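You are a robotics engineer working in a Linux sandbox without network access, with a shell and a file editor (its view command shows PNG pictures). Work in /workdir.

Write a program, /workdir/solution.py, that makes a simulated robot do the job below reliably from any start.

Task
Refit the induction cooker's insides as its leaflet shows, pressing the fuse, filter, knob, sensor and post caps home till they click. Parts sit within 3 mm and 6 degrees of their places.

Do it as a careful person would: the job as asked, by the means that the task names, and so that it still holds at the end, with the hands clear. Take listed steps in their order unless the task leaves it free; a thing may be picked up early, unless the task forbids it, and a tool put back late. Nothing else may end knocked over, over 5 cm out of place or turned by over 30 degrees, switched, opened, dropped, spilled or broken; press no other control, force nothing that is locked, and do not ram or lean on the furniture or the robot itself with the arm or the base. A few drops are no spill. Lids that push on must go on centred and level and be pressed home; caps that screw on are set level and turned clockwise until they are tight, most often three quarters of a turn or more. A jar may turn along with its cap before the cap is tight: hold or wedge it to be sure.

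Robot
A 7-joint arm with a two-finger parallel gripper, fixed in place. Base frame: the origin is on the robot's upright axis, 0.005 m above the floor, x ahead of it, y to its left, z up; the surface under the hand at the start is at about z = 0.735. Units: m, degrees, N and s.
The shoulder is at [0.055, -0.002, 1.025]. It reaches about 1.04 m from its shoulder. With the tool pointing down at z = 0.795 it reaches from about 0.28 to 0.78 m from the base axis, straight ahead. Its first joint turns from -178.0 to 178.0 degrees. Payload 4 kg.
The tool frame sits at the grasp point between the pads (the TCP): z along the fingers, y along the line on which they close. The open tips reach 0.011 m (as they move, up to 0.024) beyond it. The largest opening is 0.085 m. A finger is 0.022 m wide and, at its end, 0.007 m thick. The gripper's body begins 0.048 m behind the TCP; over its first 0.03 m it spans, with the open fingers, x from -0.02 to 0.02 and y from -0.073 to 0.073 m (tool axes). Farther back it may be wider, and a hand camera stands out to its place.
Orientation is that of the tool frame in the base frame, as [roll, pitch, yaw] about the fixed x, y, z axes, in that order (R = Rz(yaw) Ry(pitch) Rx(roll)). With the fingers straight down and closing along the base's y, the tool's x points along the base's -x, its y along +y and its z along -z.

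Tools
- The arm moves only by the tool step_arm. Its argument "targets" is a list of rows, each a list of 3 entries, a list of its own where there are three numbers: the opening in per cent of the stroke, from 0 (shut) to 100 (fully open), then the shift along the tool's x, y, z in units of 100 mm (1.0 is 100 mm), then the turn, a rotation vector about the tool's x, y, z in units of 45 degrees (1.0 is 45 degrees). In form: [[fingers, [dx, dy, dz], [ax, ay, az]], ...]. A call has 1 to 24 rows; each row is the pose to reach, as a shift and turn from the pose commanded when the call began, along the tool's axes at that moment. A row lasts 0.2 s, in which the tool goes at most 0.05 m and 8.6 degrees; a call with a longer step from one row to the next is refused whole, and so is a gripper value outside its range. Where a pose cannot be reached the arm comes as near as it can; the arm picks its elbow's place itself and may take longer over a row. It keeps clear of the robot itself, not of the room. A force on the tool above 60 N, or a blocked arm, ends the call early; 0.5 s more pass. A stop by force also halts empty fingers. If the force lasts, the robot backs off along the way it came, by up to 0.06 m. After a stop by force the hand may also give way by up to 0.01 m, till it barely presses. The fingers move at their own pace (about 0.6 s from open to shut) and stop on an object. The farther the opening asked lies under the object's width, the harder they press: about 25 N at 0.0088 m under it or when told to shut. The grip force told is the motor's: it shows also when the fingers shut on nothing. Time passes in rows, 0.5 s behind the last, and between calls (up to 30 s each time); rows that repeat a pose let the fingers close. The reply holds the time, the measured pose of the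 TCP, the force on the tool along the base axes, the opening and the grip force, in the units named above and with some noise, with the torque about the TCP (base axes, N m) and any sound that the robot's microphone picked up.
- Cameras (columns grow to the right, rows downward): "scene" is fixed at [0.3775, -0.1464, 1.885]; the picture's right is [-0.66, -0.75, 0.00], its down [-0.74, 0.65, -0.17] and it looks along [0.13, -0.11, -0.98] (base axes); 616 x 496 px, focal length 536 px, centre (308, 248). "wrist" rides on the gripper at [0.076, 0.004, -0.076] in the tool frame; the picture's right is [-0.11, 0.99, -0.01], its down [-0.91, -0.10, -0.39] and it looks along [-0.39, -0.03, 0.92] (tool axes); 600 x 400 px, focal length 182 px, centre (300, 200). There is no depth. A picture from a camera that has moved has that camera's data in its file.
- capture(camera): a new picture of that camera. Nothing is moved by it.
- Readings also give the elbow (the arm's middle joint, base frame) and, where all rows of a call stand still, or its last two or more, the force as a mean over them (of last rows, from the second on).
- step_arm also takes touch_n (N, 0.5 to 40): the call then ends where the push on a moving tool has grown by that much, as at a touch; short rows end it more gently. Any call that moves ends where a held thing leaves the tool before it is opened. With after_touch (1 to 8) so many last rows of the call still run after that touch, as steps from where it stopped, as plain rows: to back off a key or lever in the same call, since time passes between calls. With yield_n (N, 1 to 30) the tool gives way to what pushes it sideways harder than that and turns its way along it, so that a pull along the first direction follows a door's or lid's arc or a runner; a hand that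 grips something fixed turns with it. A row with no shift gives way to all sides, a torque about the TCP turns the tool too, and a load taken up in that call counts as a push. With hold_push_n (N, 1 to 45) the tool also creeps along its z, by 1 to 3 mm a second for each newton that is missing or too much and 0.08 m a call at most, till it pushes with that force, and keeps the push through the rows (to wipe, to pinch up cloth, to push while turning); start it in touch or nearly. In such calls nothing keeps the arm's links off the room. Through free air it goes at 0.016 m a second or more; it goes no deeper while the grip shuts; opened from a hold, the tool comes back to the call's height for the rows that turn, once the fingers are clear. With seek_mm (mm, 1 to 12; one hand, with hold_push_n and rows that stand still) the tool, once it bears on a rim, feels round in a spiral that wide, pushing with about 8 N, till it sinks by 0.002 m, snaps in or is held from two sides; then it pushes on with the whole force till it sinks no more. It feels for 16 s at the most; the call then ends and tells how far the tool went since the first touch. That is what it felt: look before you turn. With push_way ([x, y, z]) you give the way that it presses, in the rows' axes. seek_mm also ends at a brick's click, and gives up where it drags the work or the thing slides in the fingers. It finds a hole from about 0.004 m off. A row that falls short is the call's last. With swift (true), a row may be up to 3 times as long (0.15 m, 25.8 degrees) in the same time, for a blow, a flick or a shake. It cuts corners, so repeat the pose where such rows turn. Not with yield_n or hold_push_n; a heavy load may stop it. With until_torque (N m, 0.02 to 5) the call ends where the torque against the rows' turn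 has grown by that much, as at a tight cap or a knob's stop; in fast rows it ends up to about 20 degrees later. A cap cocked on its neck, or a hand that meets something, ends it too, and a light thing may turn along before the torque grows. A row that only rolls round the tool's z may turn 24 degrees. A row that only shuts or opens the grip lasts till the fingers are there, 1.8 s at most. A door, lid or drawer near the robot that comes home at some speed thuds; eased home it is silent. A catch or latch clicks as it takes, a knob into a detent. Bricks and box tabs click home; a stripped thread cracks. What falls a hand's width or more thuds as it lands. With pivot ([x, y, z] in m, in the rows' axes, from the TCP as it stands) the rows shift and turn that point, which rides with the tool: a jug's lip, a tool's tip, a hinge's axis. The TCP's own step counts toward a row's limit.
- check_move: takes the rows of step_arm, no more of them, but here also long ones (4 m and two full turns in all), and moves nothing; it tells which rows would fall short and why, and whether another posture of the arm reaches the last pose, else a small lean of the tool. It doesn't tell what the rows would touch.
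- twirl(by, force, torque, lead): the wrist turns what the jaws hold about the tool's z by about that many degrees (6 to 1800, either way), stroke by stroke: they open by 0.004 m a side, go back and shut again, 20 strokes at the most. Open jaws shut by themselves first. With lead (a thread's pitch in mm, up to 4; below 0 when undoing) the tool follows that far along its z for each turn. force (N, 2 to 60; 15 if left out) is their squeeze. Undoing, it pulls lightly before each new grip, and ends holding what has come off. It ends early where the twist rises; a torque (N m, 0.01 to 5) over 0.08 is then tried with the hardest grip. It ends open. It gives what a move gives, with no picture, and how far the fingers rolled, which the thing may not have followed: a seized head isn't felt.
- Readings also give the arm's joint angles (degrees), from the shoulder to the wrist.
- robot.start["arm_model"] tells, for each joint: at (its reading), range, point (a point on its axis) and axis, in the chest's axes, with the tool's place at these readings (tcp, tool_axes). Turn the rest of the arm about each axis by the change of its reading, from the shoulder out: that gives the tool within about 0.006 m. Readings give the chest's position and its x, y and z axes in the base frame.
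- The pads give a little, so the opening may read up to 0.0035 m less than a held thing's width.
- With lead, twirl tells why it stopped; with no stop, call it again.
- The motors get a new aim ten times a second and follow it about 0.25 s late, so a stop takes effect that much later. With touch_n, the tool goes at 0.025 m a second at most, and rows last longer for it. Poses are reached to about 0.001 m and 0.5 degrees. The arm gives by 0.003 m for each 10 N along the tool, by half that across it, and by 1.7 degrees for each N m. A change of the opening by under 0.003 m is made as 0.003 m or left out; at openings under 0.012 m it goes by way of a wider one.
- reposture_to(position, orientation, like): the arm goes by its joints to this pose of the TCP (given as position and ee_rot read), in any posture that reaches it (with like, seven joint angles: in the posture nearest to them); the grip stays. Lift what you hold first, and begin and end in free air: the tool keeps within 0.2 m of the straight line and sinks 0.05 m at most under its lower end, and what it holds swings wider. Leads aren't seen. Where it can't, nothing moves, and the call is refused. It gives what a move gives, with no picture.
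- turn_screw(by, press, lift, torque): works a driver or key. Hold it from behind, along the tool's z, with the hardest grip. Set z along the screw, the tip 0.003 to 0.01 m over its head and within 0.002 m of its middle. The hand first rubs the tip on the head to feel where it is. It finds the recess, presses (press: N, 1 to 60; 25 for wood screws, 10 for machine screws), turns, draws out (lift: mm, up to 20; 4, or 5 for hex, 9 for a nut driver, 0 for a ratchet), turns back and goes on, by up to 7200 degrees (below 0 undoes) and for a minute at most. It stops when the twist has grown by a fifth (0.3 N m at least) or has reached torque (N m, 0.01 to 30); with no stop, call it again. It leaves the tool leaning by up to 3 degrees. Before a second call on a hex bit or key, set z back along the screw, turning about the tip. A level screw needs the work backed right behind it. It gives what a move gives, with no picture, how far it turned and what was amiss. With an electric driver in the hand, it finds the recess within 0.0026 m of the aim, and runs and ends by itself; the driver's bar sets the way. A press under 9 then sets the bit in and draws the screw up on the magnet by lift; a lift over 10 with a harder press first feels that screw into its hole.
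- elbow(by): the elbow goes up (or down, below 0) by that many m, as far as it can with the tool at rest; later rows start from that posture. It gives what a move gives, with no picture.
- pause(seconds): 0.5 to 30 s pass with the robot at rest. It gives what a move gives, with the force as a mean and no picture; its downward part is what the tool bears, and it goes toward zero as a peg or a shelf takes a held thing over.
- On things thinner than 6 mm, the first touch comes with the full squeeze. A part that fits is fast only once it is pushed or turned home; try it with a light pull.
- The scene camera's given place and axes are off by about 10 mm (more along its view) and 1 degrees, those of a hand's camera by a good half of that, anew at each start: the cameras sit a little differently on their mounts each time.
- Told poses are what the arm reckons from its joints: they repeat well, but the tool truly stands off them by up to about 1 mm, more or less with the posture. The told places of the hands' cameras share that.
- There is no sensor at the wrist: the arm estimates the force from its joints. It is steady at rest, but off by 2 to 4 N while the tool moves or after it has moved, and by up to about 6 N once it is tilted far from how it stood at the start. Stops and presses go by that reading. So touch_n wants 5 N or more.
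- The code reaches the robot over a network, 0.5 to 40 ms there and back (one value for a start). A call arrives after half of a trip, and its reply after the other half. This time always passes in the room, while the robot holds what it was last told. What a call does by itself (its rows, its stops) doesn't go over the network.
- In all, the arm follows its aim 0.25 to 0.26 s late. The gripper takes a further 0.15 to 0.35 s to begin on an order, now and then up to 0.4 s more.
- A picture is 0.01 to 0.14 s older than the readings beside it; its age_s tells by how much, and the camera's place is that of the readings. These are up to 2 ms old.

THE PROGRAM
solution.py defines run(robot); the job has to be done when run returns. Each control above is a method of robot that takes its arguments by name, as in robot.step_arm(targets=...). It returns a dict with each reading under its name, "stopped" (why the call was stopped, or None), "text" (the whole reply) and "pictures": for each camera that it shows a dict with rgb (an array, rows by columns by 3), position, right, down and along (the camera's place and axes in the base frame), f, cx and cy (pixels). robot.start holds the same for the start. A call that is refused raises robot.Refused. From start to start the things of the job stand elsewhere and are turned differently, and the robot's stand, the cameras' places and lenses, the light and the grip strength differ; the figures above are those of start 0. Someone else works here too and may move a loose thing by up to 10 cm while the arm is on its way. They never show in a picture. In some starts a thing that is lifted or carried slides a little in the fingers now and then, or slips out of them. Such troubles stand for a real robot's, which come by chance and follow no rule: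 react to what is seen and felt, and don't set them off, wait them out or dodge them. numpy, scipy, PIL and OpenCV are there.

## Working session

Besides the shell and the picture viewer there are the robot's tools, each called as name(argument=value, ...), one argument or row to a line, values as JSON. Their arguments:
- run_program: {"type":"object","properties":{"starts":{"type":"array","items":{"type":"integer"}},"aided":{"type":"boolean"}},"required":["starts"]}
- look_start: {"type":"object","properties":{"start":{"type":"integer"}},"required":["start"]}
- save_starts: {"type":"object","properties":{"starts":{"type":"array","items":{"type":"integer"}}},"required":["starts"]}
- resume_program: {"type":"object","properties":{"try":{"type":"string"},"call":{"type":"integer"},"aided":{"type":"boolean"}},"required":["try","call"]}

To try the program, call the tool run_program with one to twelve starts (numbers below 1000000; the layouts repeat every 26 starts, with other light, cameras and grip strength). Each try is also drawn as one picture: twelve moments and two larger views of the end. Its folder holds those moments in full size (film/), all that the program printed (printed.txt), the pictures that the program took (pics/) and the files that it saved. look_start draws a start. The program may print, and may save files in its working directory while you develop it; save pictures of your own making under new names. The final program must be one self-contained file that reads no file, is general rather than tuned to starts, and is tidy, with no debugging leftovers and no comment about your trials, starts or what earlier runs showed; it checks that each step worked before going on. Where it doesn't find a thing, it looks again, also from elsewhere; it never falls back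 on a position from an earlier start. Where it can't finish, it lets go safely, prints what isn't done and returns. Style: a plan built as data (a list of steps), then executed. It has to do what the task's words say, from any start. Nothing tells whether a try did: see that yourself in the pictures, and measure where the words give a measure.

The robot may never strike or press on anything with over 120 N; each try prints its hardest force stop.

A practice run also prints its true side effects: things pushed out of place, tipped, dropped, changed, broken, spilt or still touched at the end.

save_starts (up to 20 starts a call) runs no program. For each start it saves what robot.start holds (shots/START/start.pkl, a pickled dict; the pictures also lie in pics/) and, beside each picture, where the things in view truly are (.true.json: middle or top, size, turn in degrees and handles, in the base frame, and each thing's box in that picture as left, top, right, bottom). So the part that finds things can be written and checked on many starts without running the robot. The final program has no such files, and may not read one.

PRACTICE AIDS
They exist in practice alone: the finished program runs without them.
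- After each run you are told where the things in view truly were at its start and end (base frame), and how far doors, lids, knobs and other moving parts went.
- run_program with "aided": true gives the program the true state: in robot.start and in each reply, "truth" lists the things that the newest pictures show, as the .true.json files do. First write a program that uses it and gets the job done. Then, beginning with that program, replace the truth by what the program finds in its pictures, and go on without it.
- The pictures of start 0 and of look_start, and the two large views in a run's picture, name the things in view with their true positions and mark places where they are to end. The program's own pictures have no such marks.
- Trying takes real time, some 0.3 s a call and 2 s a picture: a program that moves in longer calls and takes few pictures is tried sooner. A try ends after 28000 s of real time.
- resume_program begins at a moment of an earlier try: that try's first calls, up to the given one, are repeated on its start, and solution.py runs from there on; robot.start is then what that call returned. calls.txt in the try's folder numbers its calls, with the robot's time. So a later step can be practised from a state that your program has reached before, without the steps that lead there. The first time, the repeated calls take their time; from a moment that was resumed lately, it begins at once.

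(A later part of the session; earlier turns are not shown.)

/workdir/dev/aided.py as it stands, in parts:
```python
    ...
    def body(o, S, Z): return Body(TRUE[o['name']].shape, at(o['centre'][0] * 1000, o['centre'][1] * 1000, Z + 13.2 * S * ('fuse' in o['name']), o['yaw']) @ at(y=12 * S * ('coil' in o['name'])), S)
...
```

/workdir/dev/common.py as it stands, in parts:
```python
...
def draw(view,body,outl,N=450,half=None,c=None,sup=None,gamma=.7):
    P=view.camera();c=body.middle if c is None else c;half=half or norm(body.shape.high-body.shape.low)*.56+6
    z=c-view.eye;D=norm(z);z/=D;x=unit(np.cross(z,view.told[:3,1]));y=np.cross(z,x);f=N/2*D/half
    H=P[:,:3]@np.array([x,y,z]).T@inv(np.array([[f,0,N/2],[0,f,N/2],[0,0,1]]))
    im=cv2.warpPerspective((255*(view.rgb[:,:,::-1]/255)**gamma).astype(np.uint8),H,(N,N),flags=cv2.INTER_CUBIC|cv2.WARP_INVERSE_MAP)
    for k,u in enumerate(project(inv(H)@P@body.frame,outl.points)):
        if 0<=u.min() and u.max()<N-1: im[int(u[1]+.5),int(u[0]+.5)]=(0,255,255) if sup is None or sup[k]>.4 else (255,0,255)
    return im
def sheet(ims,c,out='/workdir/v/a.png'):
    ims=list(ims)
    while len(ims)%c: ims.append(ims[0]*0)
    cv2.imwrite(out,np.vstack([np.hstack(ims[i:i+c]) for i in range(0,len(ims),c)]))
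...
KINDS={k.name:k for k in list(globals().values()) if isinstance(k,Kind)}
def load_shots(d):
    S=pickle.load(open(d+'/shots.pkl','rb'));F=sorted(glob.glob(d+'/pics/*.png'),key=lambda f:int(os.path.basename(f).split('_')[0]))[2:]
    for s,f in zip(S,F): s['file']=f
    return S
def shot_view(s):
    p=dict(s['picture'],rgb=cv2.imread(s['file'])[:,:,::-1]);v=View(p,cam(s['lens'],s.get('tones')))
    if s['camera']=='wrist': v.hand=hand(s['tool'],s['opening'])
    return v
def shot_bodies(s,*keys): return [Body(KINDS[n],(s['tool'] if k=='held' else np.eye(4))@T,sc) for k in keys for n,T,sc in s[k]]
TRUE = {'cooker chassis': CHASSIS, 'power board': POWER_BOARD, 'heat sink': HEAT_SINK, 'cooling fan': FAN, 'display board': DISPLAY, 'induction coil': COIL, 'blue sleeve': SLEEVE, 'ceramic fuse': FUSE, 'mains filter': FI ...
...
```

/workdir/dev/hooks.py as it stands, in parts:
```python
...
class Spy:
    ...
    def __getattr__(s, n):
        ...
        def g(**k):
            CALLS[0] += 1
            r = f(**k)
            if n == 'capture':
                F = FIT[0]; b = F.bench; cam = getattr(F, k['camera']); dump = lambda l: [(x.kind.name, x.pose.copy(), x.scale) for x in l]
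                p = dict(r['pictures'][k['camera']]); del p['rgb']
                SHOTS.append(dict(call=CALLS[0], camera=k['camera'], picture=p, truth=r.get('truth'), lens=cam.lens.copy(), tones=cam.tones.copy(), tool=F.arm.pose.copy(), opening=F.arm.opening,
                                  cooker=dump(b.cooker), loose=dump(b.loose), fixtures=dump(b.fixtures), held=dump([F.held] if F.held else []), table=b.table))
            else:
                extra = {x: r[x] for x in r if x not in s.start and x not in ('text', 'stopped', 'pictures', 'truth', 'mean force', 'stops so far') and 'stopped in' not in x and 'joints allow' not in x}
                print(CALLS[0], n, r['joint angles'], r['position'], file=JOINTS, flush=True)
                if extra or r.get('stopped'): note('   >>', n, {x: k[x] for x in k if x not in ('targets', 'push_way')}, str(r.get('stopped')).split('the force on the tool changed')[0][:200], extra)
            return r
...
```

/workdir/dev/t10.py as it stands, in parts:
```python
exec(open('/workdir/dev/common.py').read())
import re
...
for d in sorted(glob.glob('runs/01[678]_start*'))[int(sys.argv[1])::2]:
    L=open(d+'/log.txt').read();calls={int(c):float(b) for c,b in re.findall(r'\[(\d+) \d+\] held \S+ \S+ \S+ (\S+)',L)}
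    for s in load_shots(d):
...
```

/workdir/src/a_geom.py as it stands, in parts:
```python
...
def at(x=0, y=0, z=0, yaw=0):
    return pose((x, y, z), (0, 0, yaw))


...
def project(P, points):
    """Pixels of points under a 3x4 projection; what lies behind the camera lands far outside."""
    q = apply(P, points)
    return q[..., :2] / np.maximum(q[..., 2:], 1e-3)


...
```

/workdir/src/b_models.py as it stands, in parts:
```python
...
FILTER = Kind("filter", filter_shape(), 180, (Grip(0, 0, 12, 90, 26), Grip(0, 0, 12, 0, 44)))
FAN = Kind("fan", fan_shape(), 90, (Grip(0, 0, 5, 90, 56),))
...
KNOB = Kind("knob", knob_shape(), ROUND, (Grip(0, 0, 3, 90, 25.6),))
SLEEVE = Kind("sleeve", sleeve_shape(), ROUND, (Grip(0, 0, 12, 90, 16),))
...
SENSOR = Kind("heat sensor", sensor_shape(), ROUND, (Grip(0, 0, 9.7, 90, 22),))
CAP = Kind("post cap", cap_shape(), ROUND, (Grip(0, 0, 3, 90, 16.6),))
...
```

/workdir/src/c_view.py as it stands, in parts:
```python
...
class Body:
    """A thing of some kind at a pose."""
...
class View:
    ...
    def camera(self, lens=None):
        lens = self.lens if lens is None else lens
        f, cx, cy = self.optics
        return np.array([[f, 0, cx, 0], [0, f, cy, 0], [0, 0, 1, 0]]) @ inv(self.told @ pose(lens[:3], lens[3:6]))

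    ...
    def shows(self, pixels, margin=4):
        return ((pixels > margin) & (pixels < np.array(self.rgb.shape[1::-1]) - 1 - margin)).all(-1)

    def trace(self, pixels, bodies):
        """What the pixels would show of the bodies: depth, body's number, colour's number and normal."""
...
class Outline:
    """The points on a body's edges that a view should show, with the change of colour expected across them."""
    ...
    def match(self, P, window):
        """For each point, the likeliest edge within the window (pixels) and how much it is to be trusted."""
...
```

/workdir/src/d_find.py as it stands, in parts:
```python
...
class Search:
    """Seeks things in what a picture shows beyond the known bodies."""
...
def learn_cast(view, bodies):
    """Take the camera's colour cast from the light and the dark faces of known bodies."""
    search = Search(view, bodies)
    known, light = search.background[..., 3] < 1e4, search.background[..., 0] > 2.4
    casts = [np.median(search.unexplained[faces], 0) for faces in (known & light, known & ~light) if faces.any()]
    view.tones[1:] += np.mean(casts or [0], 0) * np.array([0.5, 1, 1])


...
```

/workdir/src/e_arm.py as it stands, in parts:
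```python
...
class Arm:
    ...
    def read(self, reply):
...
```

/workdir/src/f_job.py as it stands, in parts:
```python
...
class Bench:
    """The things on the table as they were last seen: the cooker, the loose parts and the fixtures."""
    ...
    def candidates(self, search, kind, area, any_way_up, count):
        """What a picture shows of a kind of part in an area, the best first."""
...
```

```bash
cd /workdir && export OMP_NUM_THREADS=1 && cat > dev/dropped.py <<'E'
exec(open('/workdir/dev/common.py').read())
import re
# dropped.py runs... : a close view of each dropped part where it truly lies
ims=[]
for d in sys.argv[1:]:
    S=load_shots(d);L=open(d+'/log.txt').read().split('\n')
    for l in L:
        m=re.match(r'\[(\d+) \d+\] TROUBLE DROPPED (.*)',l)
        if not m: continue
        c,kind=int(m[1]),KINDS[m[2]]
        before=[s for s in S if s['call']<c and s['held']][-1]
        placed=[b.middle for b in shot_bodies(before,'loose','cooker') if b.kind is kind]
        best=None
        for s in [s for s in S if s['call']>c and s['camera']=='wrist'][:3]:
            v=shot_view(s)
            for o in s['truth']:
                p=np.array(o['centre'])*1000
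                if TRUE.get(o['name']) is kind and all(norm(p-q)>12 for q in placed):
                    u=project(v.camera(),p);dd=norm(p-v.eye)+1000*(v.trace(u[None],[v.hand])[1][0]>=0)+1000*(not v.shows(u))
                    if best is None or dd<best[0]: best=dd,v,p,o,s
        if best is None: print(d,c,kind.name,'unseen');continue
        _,v,p,o,s=best;b=Body(kind,at(*p))
        im=draw(v,b,Outline(b,v,[],1e6),N=300,half=max(45,b.radius*1.2),c=p);cv2.putText(im,f'{d[-2:]} {c} {kind.name} t{o["tilt"]} z{p[2]-s["table"]:.0f}',(3,13),0,.45,(0,255,255));ims.append(im)
sheet(ims,6)
E
python3 dev/dropped.py runs/019_*
```

```text
(no output)
```

View /workdir/v/a.png

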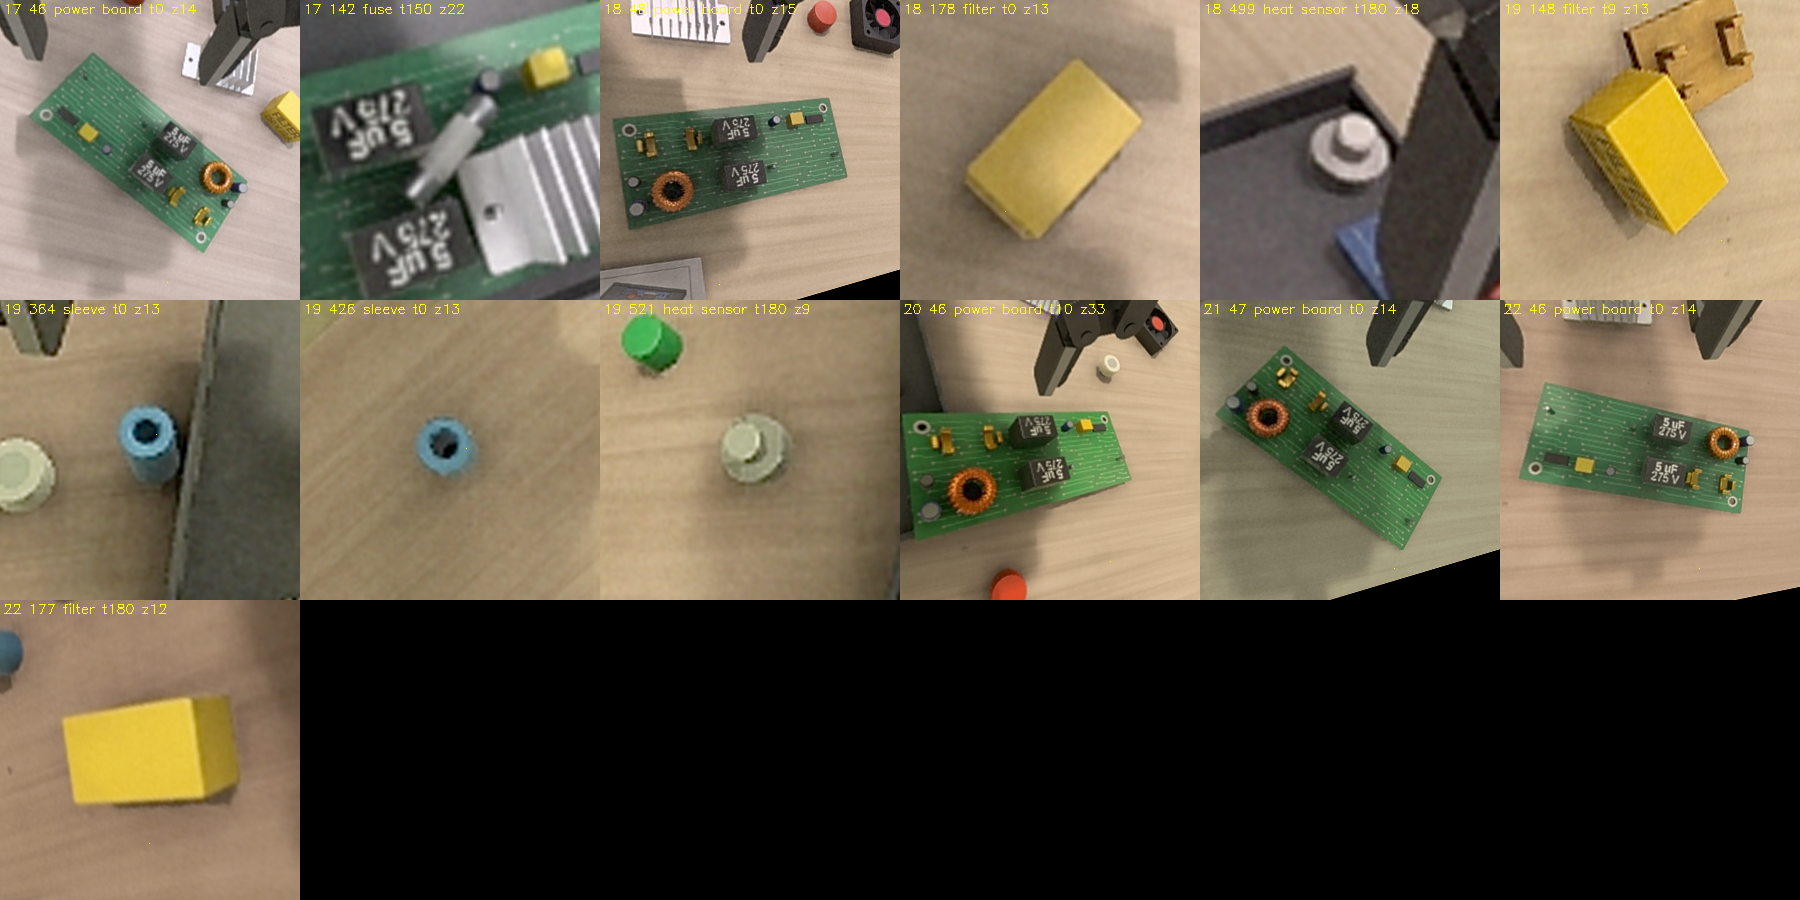

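```bash
cd /workdir && export OMP_NUM_THREADS=1 && cat > dev/t11.py <<'E'
exec(open('/workdir/dev/common.py').read())
# rivals of the small parts in the survey picture, and their scores in the nearest wrist views
ims=[]
for d in sorted(glob.glob('runs/01[6-9]_*')+glob.glob('runs/020_*'))[int(sys.argv[1])::2]:
    S=load_shots(d);first=next((s for s in S if s['loose']),None)
    if not first: continue
    sc=[s for s in S if s['camera']=='scene' and s['call']<first['call']][-1]
    L=open(d+'/log.txt').read();lens=np.array(L.split('scene lens [')[1].split(']')[0].split(),float)
    v=shot_view(sc);v.lens[:]=lens;B=shot_bodies(first,'cooker','loose','fixtures');b=Bench();b.table=first['table'];b.scale=B[0].scale
    b.cooker,b.loose,b.fixtures=[shot_bodies(first,k) for k in ('cooker','loose','fixtures')]
    learn_cast(v,b.cooker+b.leaflets);se=Search(v,B)
    for kind in (SENSOR,KNOB,CAP,SLEEVE,FILTER,FAN):
        for f in b.candidates(se,kind,partial(sector,b.table),False,8)[:2]:
            if f.score>1.05:
                out=[]
                W=[(norm(s['tool'][:3,3]-f.body.middle),k) for k,s in enumerate(S) if s['camera']=='wrist' and s['call']>=first['call']]
                for dist,k in sorted(W):
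                    w=shot_view(S[k]);u=project(w.camera(),f.body.middle)
                    if w.shows(u,15) and w.trace(u[None],[w.hand])[1][0]<0:
                        g=b.candidates(Search(w,[]),kind,partial(disc,f.body.foot,25),False,3)
                        if g:
                            out.append((int(norm(w.eye-f.body.middle)),np.array(g[0][1:3])))
                            if len(out)==1: im=draw(w,g[0].body,Outline(g[0].body,w),N=200,half=30);cv2.putText(im,d[5:]+kind.name[-6:],(3,13),0,.4,(0,255,255));ims.append(im)
                    if len(out)>2: break
                print(d,kind.name,np.array(f[:3]),f.body.middle,out,flush=True)
sheet(ims,8,f'v/r{sys.argv[1]}.png')
E
python3 dev/t11.py 0 > /tmp/a0 & python3 dev/t11.py 1 > /tmp/a1; wait; cat /tmp/a0 /tmp/a1 | sed 's/array//g' | cut -c1-200
for k in "power board" "heat sink" fuse filter fan display knob sleeve coil "heat sensor" "post cap"; do echo -n "$k: "; for d in runs/01[78]_* runs/020_*; do awk -v k="$k" '/=====/{on=index($0,k)} on&&/inspect/{print $4,$5,$6; on=0}' $d/log.txt; done | tr -d '[]' | sort -n | head -4 | tr '\n' '|'; echo; done
python3 -c "
import cv2,numpy as np
cv2.imwrite('v/a.png',np.vstack([cv2.imread(f'v/r{k}.png') for k in (0,1)]))"
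```

```text
runs/016_start10 knob [1.17 0.55 0.61] [ 824.95 -230.68  742.01] [(146, ([0.39, 0.29])), (146, ([0.4, 0.3])), (171, ([0.46, 0.42]))]
runs/016_start2 heat sensor [1.28 0.66 0.62] [ 552.45 -328.68  758.32] [(143, ([0.34, 0.2 ])), (143, ([0.51, 0.18])), (165, ([0.44, 0.26]))]
runs/016_start2 heat sensor [1.18 0.6  0.58] [ 514.39 -367.49  758.32] [(142, ([0.3 , 0.21])), (165, ([0.3 , 0.24])), (188, ([0.38, 0.25]))]
runs/016_start2 knob [1.27 0.61 0.66] [ 642.63 -437.2   756.78] [(123, ([0.1 , 0.11])), (123, ([0.11, 0.13])), (148, ([0.1 , 0.13]))]
runs/016_start5 heat sensor [1.29 0.73 0.56] [545.44  38.38 748.95] [(156, ([0.35, 0.21])), (156, ([0.34, 0.17])), (146, ([0.22, 0.06]))]
runs/016_start5 heat sensor [1.06 0.51 0.55] [571.43  31.3  748.95] [(136, ([0.35, 0.15])), (137, ([0.34, 0.17])), (157, ([0.19, 0.26]))]
runs/016_start5 knob [1.25 0.64 0.61] [709.59 198.68 747.32] [(171, ([0.56, 0.31])), (171, ([0.54, 0.37])), (186, ([0.65, 0.31]))]
runs/017_start0 heat sensor [1.28 0.72 0.56] [ 603.11 -184.07  744.68] [(154, ([0.34, 0.2 ])), (154, ([0.35, 0.26])), (172, ([0.31, 0.22]))]
runs/017_start0 knob [1.18 0.58 0.6 ] [ 748.13 -335.74  742.96] [(137, ([0.55, 0.43])), (137, ([0.56, 0.43])), (161, ([0.6, 0.5]))]
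runs/017_start13 knob [1.29 0.71 0.59] [ 643.59 -359.85  753.67] [(112, ([0.64, 0.26])), (112, ([0.64, 0.24])), (134, ([0.65, 0.31]))]
runs/017_start4 heat sensor [1.23 0.5  0.73] [684.98 -79.96 741.32] [(124, ([0.36, 0.54])), (124, ([0.36, 0.56])), (235, ([0.61, 0.53]))]
runs/017_start4 knob [1.26 0.61 0.65] [ 752.68 -319.59  739.64] [(142, ([0.52, 0.35])), (142, ([0.53, 0.37])), (166, ([0.54, 0.38]))]
runs/017_start7 heat sensor [1.14 0.64 0.5 ] [ 556.39 -137.13  753.46] [(108, ([0.49, 0.1 ])), (108, ([0.49, 0.1 ])), (133, ([0.47, 0.18]))]
runs/017_start7 knob [1.15 0.61 0.54] [ 651.03 -352.94  751.87] [(154, ([0.57, 0.3 ])), (154, ([0.57, 0.35])), (171, ([0.67, 0.39]))]
runs/018_start1 heat sensor [1.28 0.71 0.57] [978.12 -52.1  749.48] [(427, ([0.43, 0.14])), (438, ([0.44, 0.15]))]
runs/018_start1 heat sensor [1.12 0.62 0.51] [ 578.23 -290.23  749.48] [(113, ([0.39, 0.14])), (113, ([0.39, 0.16])), (144, ([0.42, 0.06]))]
runs/018_start14 heat sensor [1.2  0.68 0.52] [961.59  82.11 746.46] [(760, ([0.45, 0.25])), (759, ([0.42, 0.25])), (761, ([0.44, 0.24]))]
runs/018_start6 heat sensor [1.16 0.77 0.4 ] [ 544.04 -258.91  740.39] [(145, ([0.25, 0.22])), (145, ([0.14, 0.18])), (164, ([0.15, 0.25]))]
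runs/019_start17 heat sensor [1.36 0.74 0.62] [957.91 -17.14 742.68] [(516, ([0.41, 0.51])), (516, ([0.39, 0.49])), (517, ([0.4 , 0.49]))]
runs/019_start17 heat sensor [1.19 0.71 0.48] [ 616.53 -280.83  742.68] [(162, ([0.48, 0.3 ])), (162, ([0.32, 0.16])), (181, ([0.19, 0.35]))]
runs/019_start19 heat sensor [1.07 0.65 0.42] [ 639.   -189.97  741.85] [(158, ([0.24, 0.27])), (158, ([0.4 , 0.24])), (177, ([0.16, 0.32]))]
runs/019_start19 heat sensor [1.06 0.63 0.42] [764.29 234.39 741.85] [(348, ([0.48, 0.41]))]
runs/020_start45 heat sensor [1.21 0.65 0.57] [972.39 109.   741.7 ] [(466, ([0.52, 0.4 ])), (466, ([0.52, 0.4 ])), (438, ([0.56, 0.38]))]
runs/016_start13 knob [1.34 0.71 0.64] [ 643.08 -359.28  753.76] [(112, ([0.64, 0.23])), (112, ([0.64, 0.25])), (134, ([0.65, 0.31]))]
runs/016_start13 sleeve [1.52 0.79 0.73] [ 180.24 -545.53  759.93] [(107, ([0.73, 0.42])), (107, ([0.71, 0.34])), (128, ([0.75, 0.39]))]
runs/016_start13 sleeve [1.52 0.78 0.73] [ 180.25 -545.45  759.93] [(107, ([0.73, 0.41])), (107, ([0.71, 0.34])), (128, ([0.74, 0.4 ]))]
runs/016_start24 heat sensor [1.17 0.63 0.54] [ 605.42 -307.06  755.81] [(140, ([0.4 , 0.27])), (141, ([0.4 , 0.24])), (164, ([0.38, 0.24]))]
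runs/016_start24 heat sensor [1.05 0.55 0.5 ] [ 554.84 -334.99  755.81] [(142, ([0.44, 0.24])), (166, ([0.55, 0.29])), (124, ([0.21, 0.06]))]
runs/016_start24 knob [1.23 0.58 0.65] [ 772.95 -353.99  754.19] [(131, ([0.54, 0.45])), (130, ([0.53, 0.43])), (156, ([0.55, 0.4 ]))]
runs/016_start8 knob [1.2  0.63 0.57] [ 783.7  -247.21  742.56] [(142, ([0.55, 0.28])), (142, ([0.54, 0.27])), (164, ([0.56, 0.4 ]))]
runs/017_start1 heat sensor [1.28 0.71 0.57] [979.6  -53.75 749.48] []
runs/017_start1 heat sensor [1.2  0.68 0.51] [ 585.81 -305.7   749.48] [(113, ([0.41, 0.15])), (113, ([0.4 , 0.17])), (139, ([0.38, 0.07]))]
runs/017_start1 knob [1.14 0.63 0.51] [ 684.82 -267.54  747.75] [(98, ([0.61, 0.33])), (98, ([0.6 , 0.34])), (122, ([0.59, 0.38]))]
runs/017_start3 heat sensor [1.24 0.68 0.55] [971.44  78.18 752.78] []
runs/017_start3 heat sensor [1.06 0.68 0.38] [ 302.53 -510.1   752.78] [(128, ([0.32, 0.33])), (128, ([0.38, 0.26])), (150, ([0.3, 0.3]))]
runs/017_start3 knob [1.26 0.61 0.64] [ 688.16 -325.24  751.24] [(130, ([0.56, 0.37])), (130, ([0.55, 0.35])), (152, ([0.58, 0.34]))]
runs/017_start6 knob [1.27 0.63 0.63] [ 747.45 -319.56  738.5 ] [(149, ([0.64, 0.32])), (149, ([0.65, 0.3 ])), (171, ([0.65, 0.4 ]))]
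runs/017_start8 knob [1.2  0.63 0.57] [ 783.83 -246.85  742.42] [(142, ([0.51, 0.34])), (142, ([0.55, 0.3 ])), (165, ([0.57, 0.34]))]
runs/018_start15 heat sensor [1.1  0.58 0.52] [ 610.3  -346.74  757.83] [(137, ([0.29, 0.26])), (137, ([0.33, 0.24])), (161, ([0.34, 0.2 ]))]
runs/018_start15 heat sensor [1.1  0.52 0.58] [965.01 -51.76 757.83] [(487, ([0.4 , 0.18])), (497, ([0.4 , 0.16])), (542, ([0.39, 0.2 ]))]
runs/018_start15 filter [1.09 0.61 0.48] [ 193.82 -716.09  760.87] [(145, ([0.58, 0.32])), (146, ([0.54, 0.28])), (170, ([0.54, 0.34]))]
runs/018_start15 filter [1.09 0.59 0.5 ] [ 159.13 -759.4   760.87] [(182, ([0.63, 0.29])), (207, ([0.62, 0.38])), (124, ([0.56, 0.26]))]
runs/018_start9 heat sensor [1.28 0.75 0.53] [971.34 132.97 741.86] []
runs/019_start20 heat sensor [1.09 0.76 0.32] [ 441.72 -245.95  755.28] [(266, ([0.33, 0.29])), (274, ([0.34, 0.3 ])), (274, ([0.36, 0.28]))]
runs/020_start32 heat sensor [1.06 0.65 0.41] [ 544.94 -260.36  740.25] [(152, ([0.21, 0.16])), (152, ([0.29, 0.16])), (171, ([0.18, 0.28]))]
runs/020_start46 heat sensor [1.34 0.75 0.59] [915.08  -4.2  755.65] []
runs/020_start48 heat sensor [1.18 0.66 0.52] [ 508.54 -297.62  758.89] [(116, ([0.45, 0.13])), (116, ([0.45, 0.13])), (139, ([0.48, 0.16]))]
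runs/020_start48 heat sensor [1.1  0.66 0.43] [ 471.97 -341.09  758.89] [(148, ([0.27, 0.12])), (148, ([0.36, 0.15])), (166, ([0.3 , 0.22]))]
power board: 0.76 0.61 -0.14|0.78 0.59 |0.81 0.61 -0.49|0.81 0.62 -0.26|
heat sink: 0.39 0.77 |0.44 0.68 -0.66|0.5 0.8 -0.22|0.55 0.82 -0.01|
fuse: 0.16 0.27 -43.|0.71 0.54 |0.74 0.63 |0.77 0.47 |
filter: 0.82 0.84 -1.12|0.84 0.82 -0.47|0.86 0.71 |0.89 0.63 -0.32|
fan: 0.72 0.76 0.85|0.77 0.84 -1.53|0.8 0.7 |0.81 0.79 -0.38|
display: 0.71 0.8 |0.78 0.73 |0.78 0.77 -0.17|0.81 0.84 -0.1|
knob: 0.86 0.71 -1.5|0.87 0.64 0.56|0.9 0.62 |0.9 0.62 -0.13|
sleeve: 0.72 0.7 |0.73 0.56 |0.73 0.74 0.47|0.75 0.58 |
coil: 0.67 0.51 |0.69 0.56 -0.38|0.75 0.45 -0.26|0.79 0.51 -0.37|
heat sensor: 0.36 0.15 |0.7 0.69 -0.54|0.71 0.65 |0.83 0.75 |
post cap: 0.87 0.63 -0.18|0.87 0.64 |0.87 0.66 |0.88 0.52 |
```

View /workdir/v/a.png

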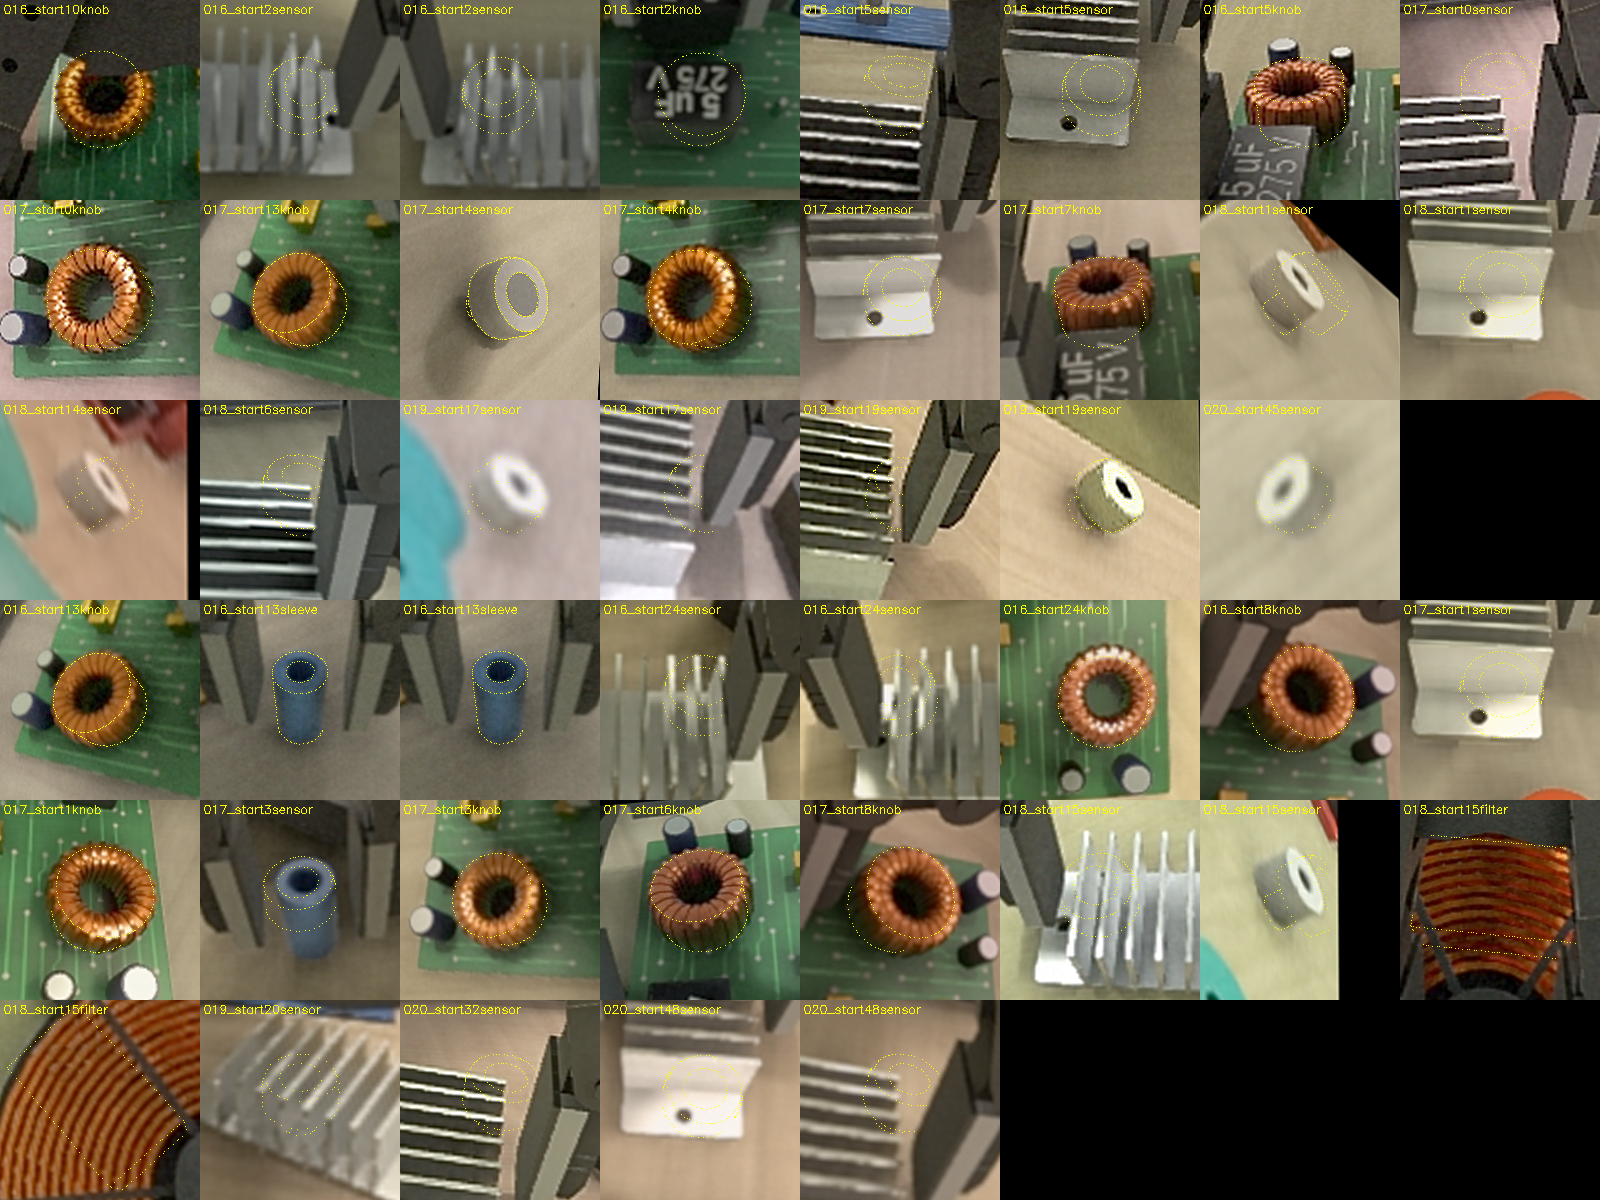

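```bash
cd /workdir && cp -r src /tmp/src_020 && grep -n "Search(\|search\.\|Hold(\|MARGIN" src/*.py | cut -c1-170
```

```text
src/d_find.py:212:    search = Search(view, bodies)
src/d_find.py:213:    known, light = search.background[..., 3] < 1e4, search.background[..., 0] > 2.4
src/d_find.py:214:    casts = [np.median(search.unexplained[faces], 0) for faces in (known & light, known & ~light) if faces.any()]
src/d_find.py:262:    finds = Search(view).find_any_size(CHASSIS, chassis.scale * np.arange(0.94, 1.07, 0.03), partial(disc, chassis.foot, 90))
src/f_job.py:6:MARGIN = 10
src/f_job.py:45:                if hand(tool, round(width + MARGIN)).gap(part.posed(np.eye(4)), 2) > 0.7:
src/f_job.py:46:                    found.append(Hold(tool, width, abs(lean) + extra))
src/f_job.py:120:                 for guise in guises for find in search.find(guise, area, count, self.play)
src/f_job.py:121:                 if not any(map(find.body.overlaps, search.known))
src/f_job.py:143:        search = Search(view, self.others())
src/f_job.py:146:                if self.missing(kind) and find.score > least and not any(map(find.body.overlaps, search.known)):
src/f_job.py:149:                    search.add(find.body)
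src/f_job.py:154:            if Search(view, self.others(part)).judge(part, self.play(part)).score < 0.6:
src/f_job.py:160:        for find in search.find_any_size(LEAFLET, np.arange(0.88, 1.2, 0.04), area)[:1]:
src/f_job.py:168:        cells, search = grid(xs, ys, [self.table]), Search(view, self.others())
src/f_job.py:170:        strange = norm(sample(search.unexplained, pixels) * (0.6, 1, 1), axis=2) > 0.2
src/f_job.py:171:        taken = strange & (sample(search.background, pixels)[..., 3] > 9e4) | ~view.shows(pixels)
src/f_job.py:183:        hands = [hand(tool, round(hold.width + extra)) for extra in (0, MARGIN)]
src/f_job.py:224:                choices.append((self.rate(Hold(tip, 0, 0), part, top) + abs(lean) + abs(turn) / 10, top @ tip))
src/f_job.py:354:        search = Search(view)
src/f_job.py:355:        finds = search.find_any_size(CHASSIS, SIZES, partial(sector, bench.table))
src/f_job.py:370:            for find in Search(view).find_any_size(CHASSIS, SIZES, partial(disc, rough.foot, 140))[:1]:
src/f_job.py:390:        bench.find_leaflet(Search(view, bench.cooker))
src/f_job.py:425:        search, finds = Search(view, bench.others()), []
src/f_job.py:457:            for find in Search(view, self.in_hand() + bench.loose + bench.fixtures).find(whole, area, 3)[:1]:
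src/f_job.py:495:        arm.asked = hold.width + MARGIN
src/f_job.py:505:            arm.set_opening(hold.width + MARGIN)
src/f_job.py:533:        self.arm.set_opening(self.hold.width + MARGIN)
src/f_job.py:637:            search, turning = Search(view, bench.cooker + elsewhere), (1, 1, 1, 1, 1, part.play[5] / 10)
src/f_job.py:638:            close, free = (search.judge(part, np.multiply(spread, turning))
src/f_job.py:683:            arm.set_opening(self.hold.width + MARGIN)
```

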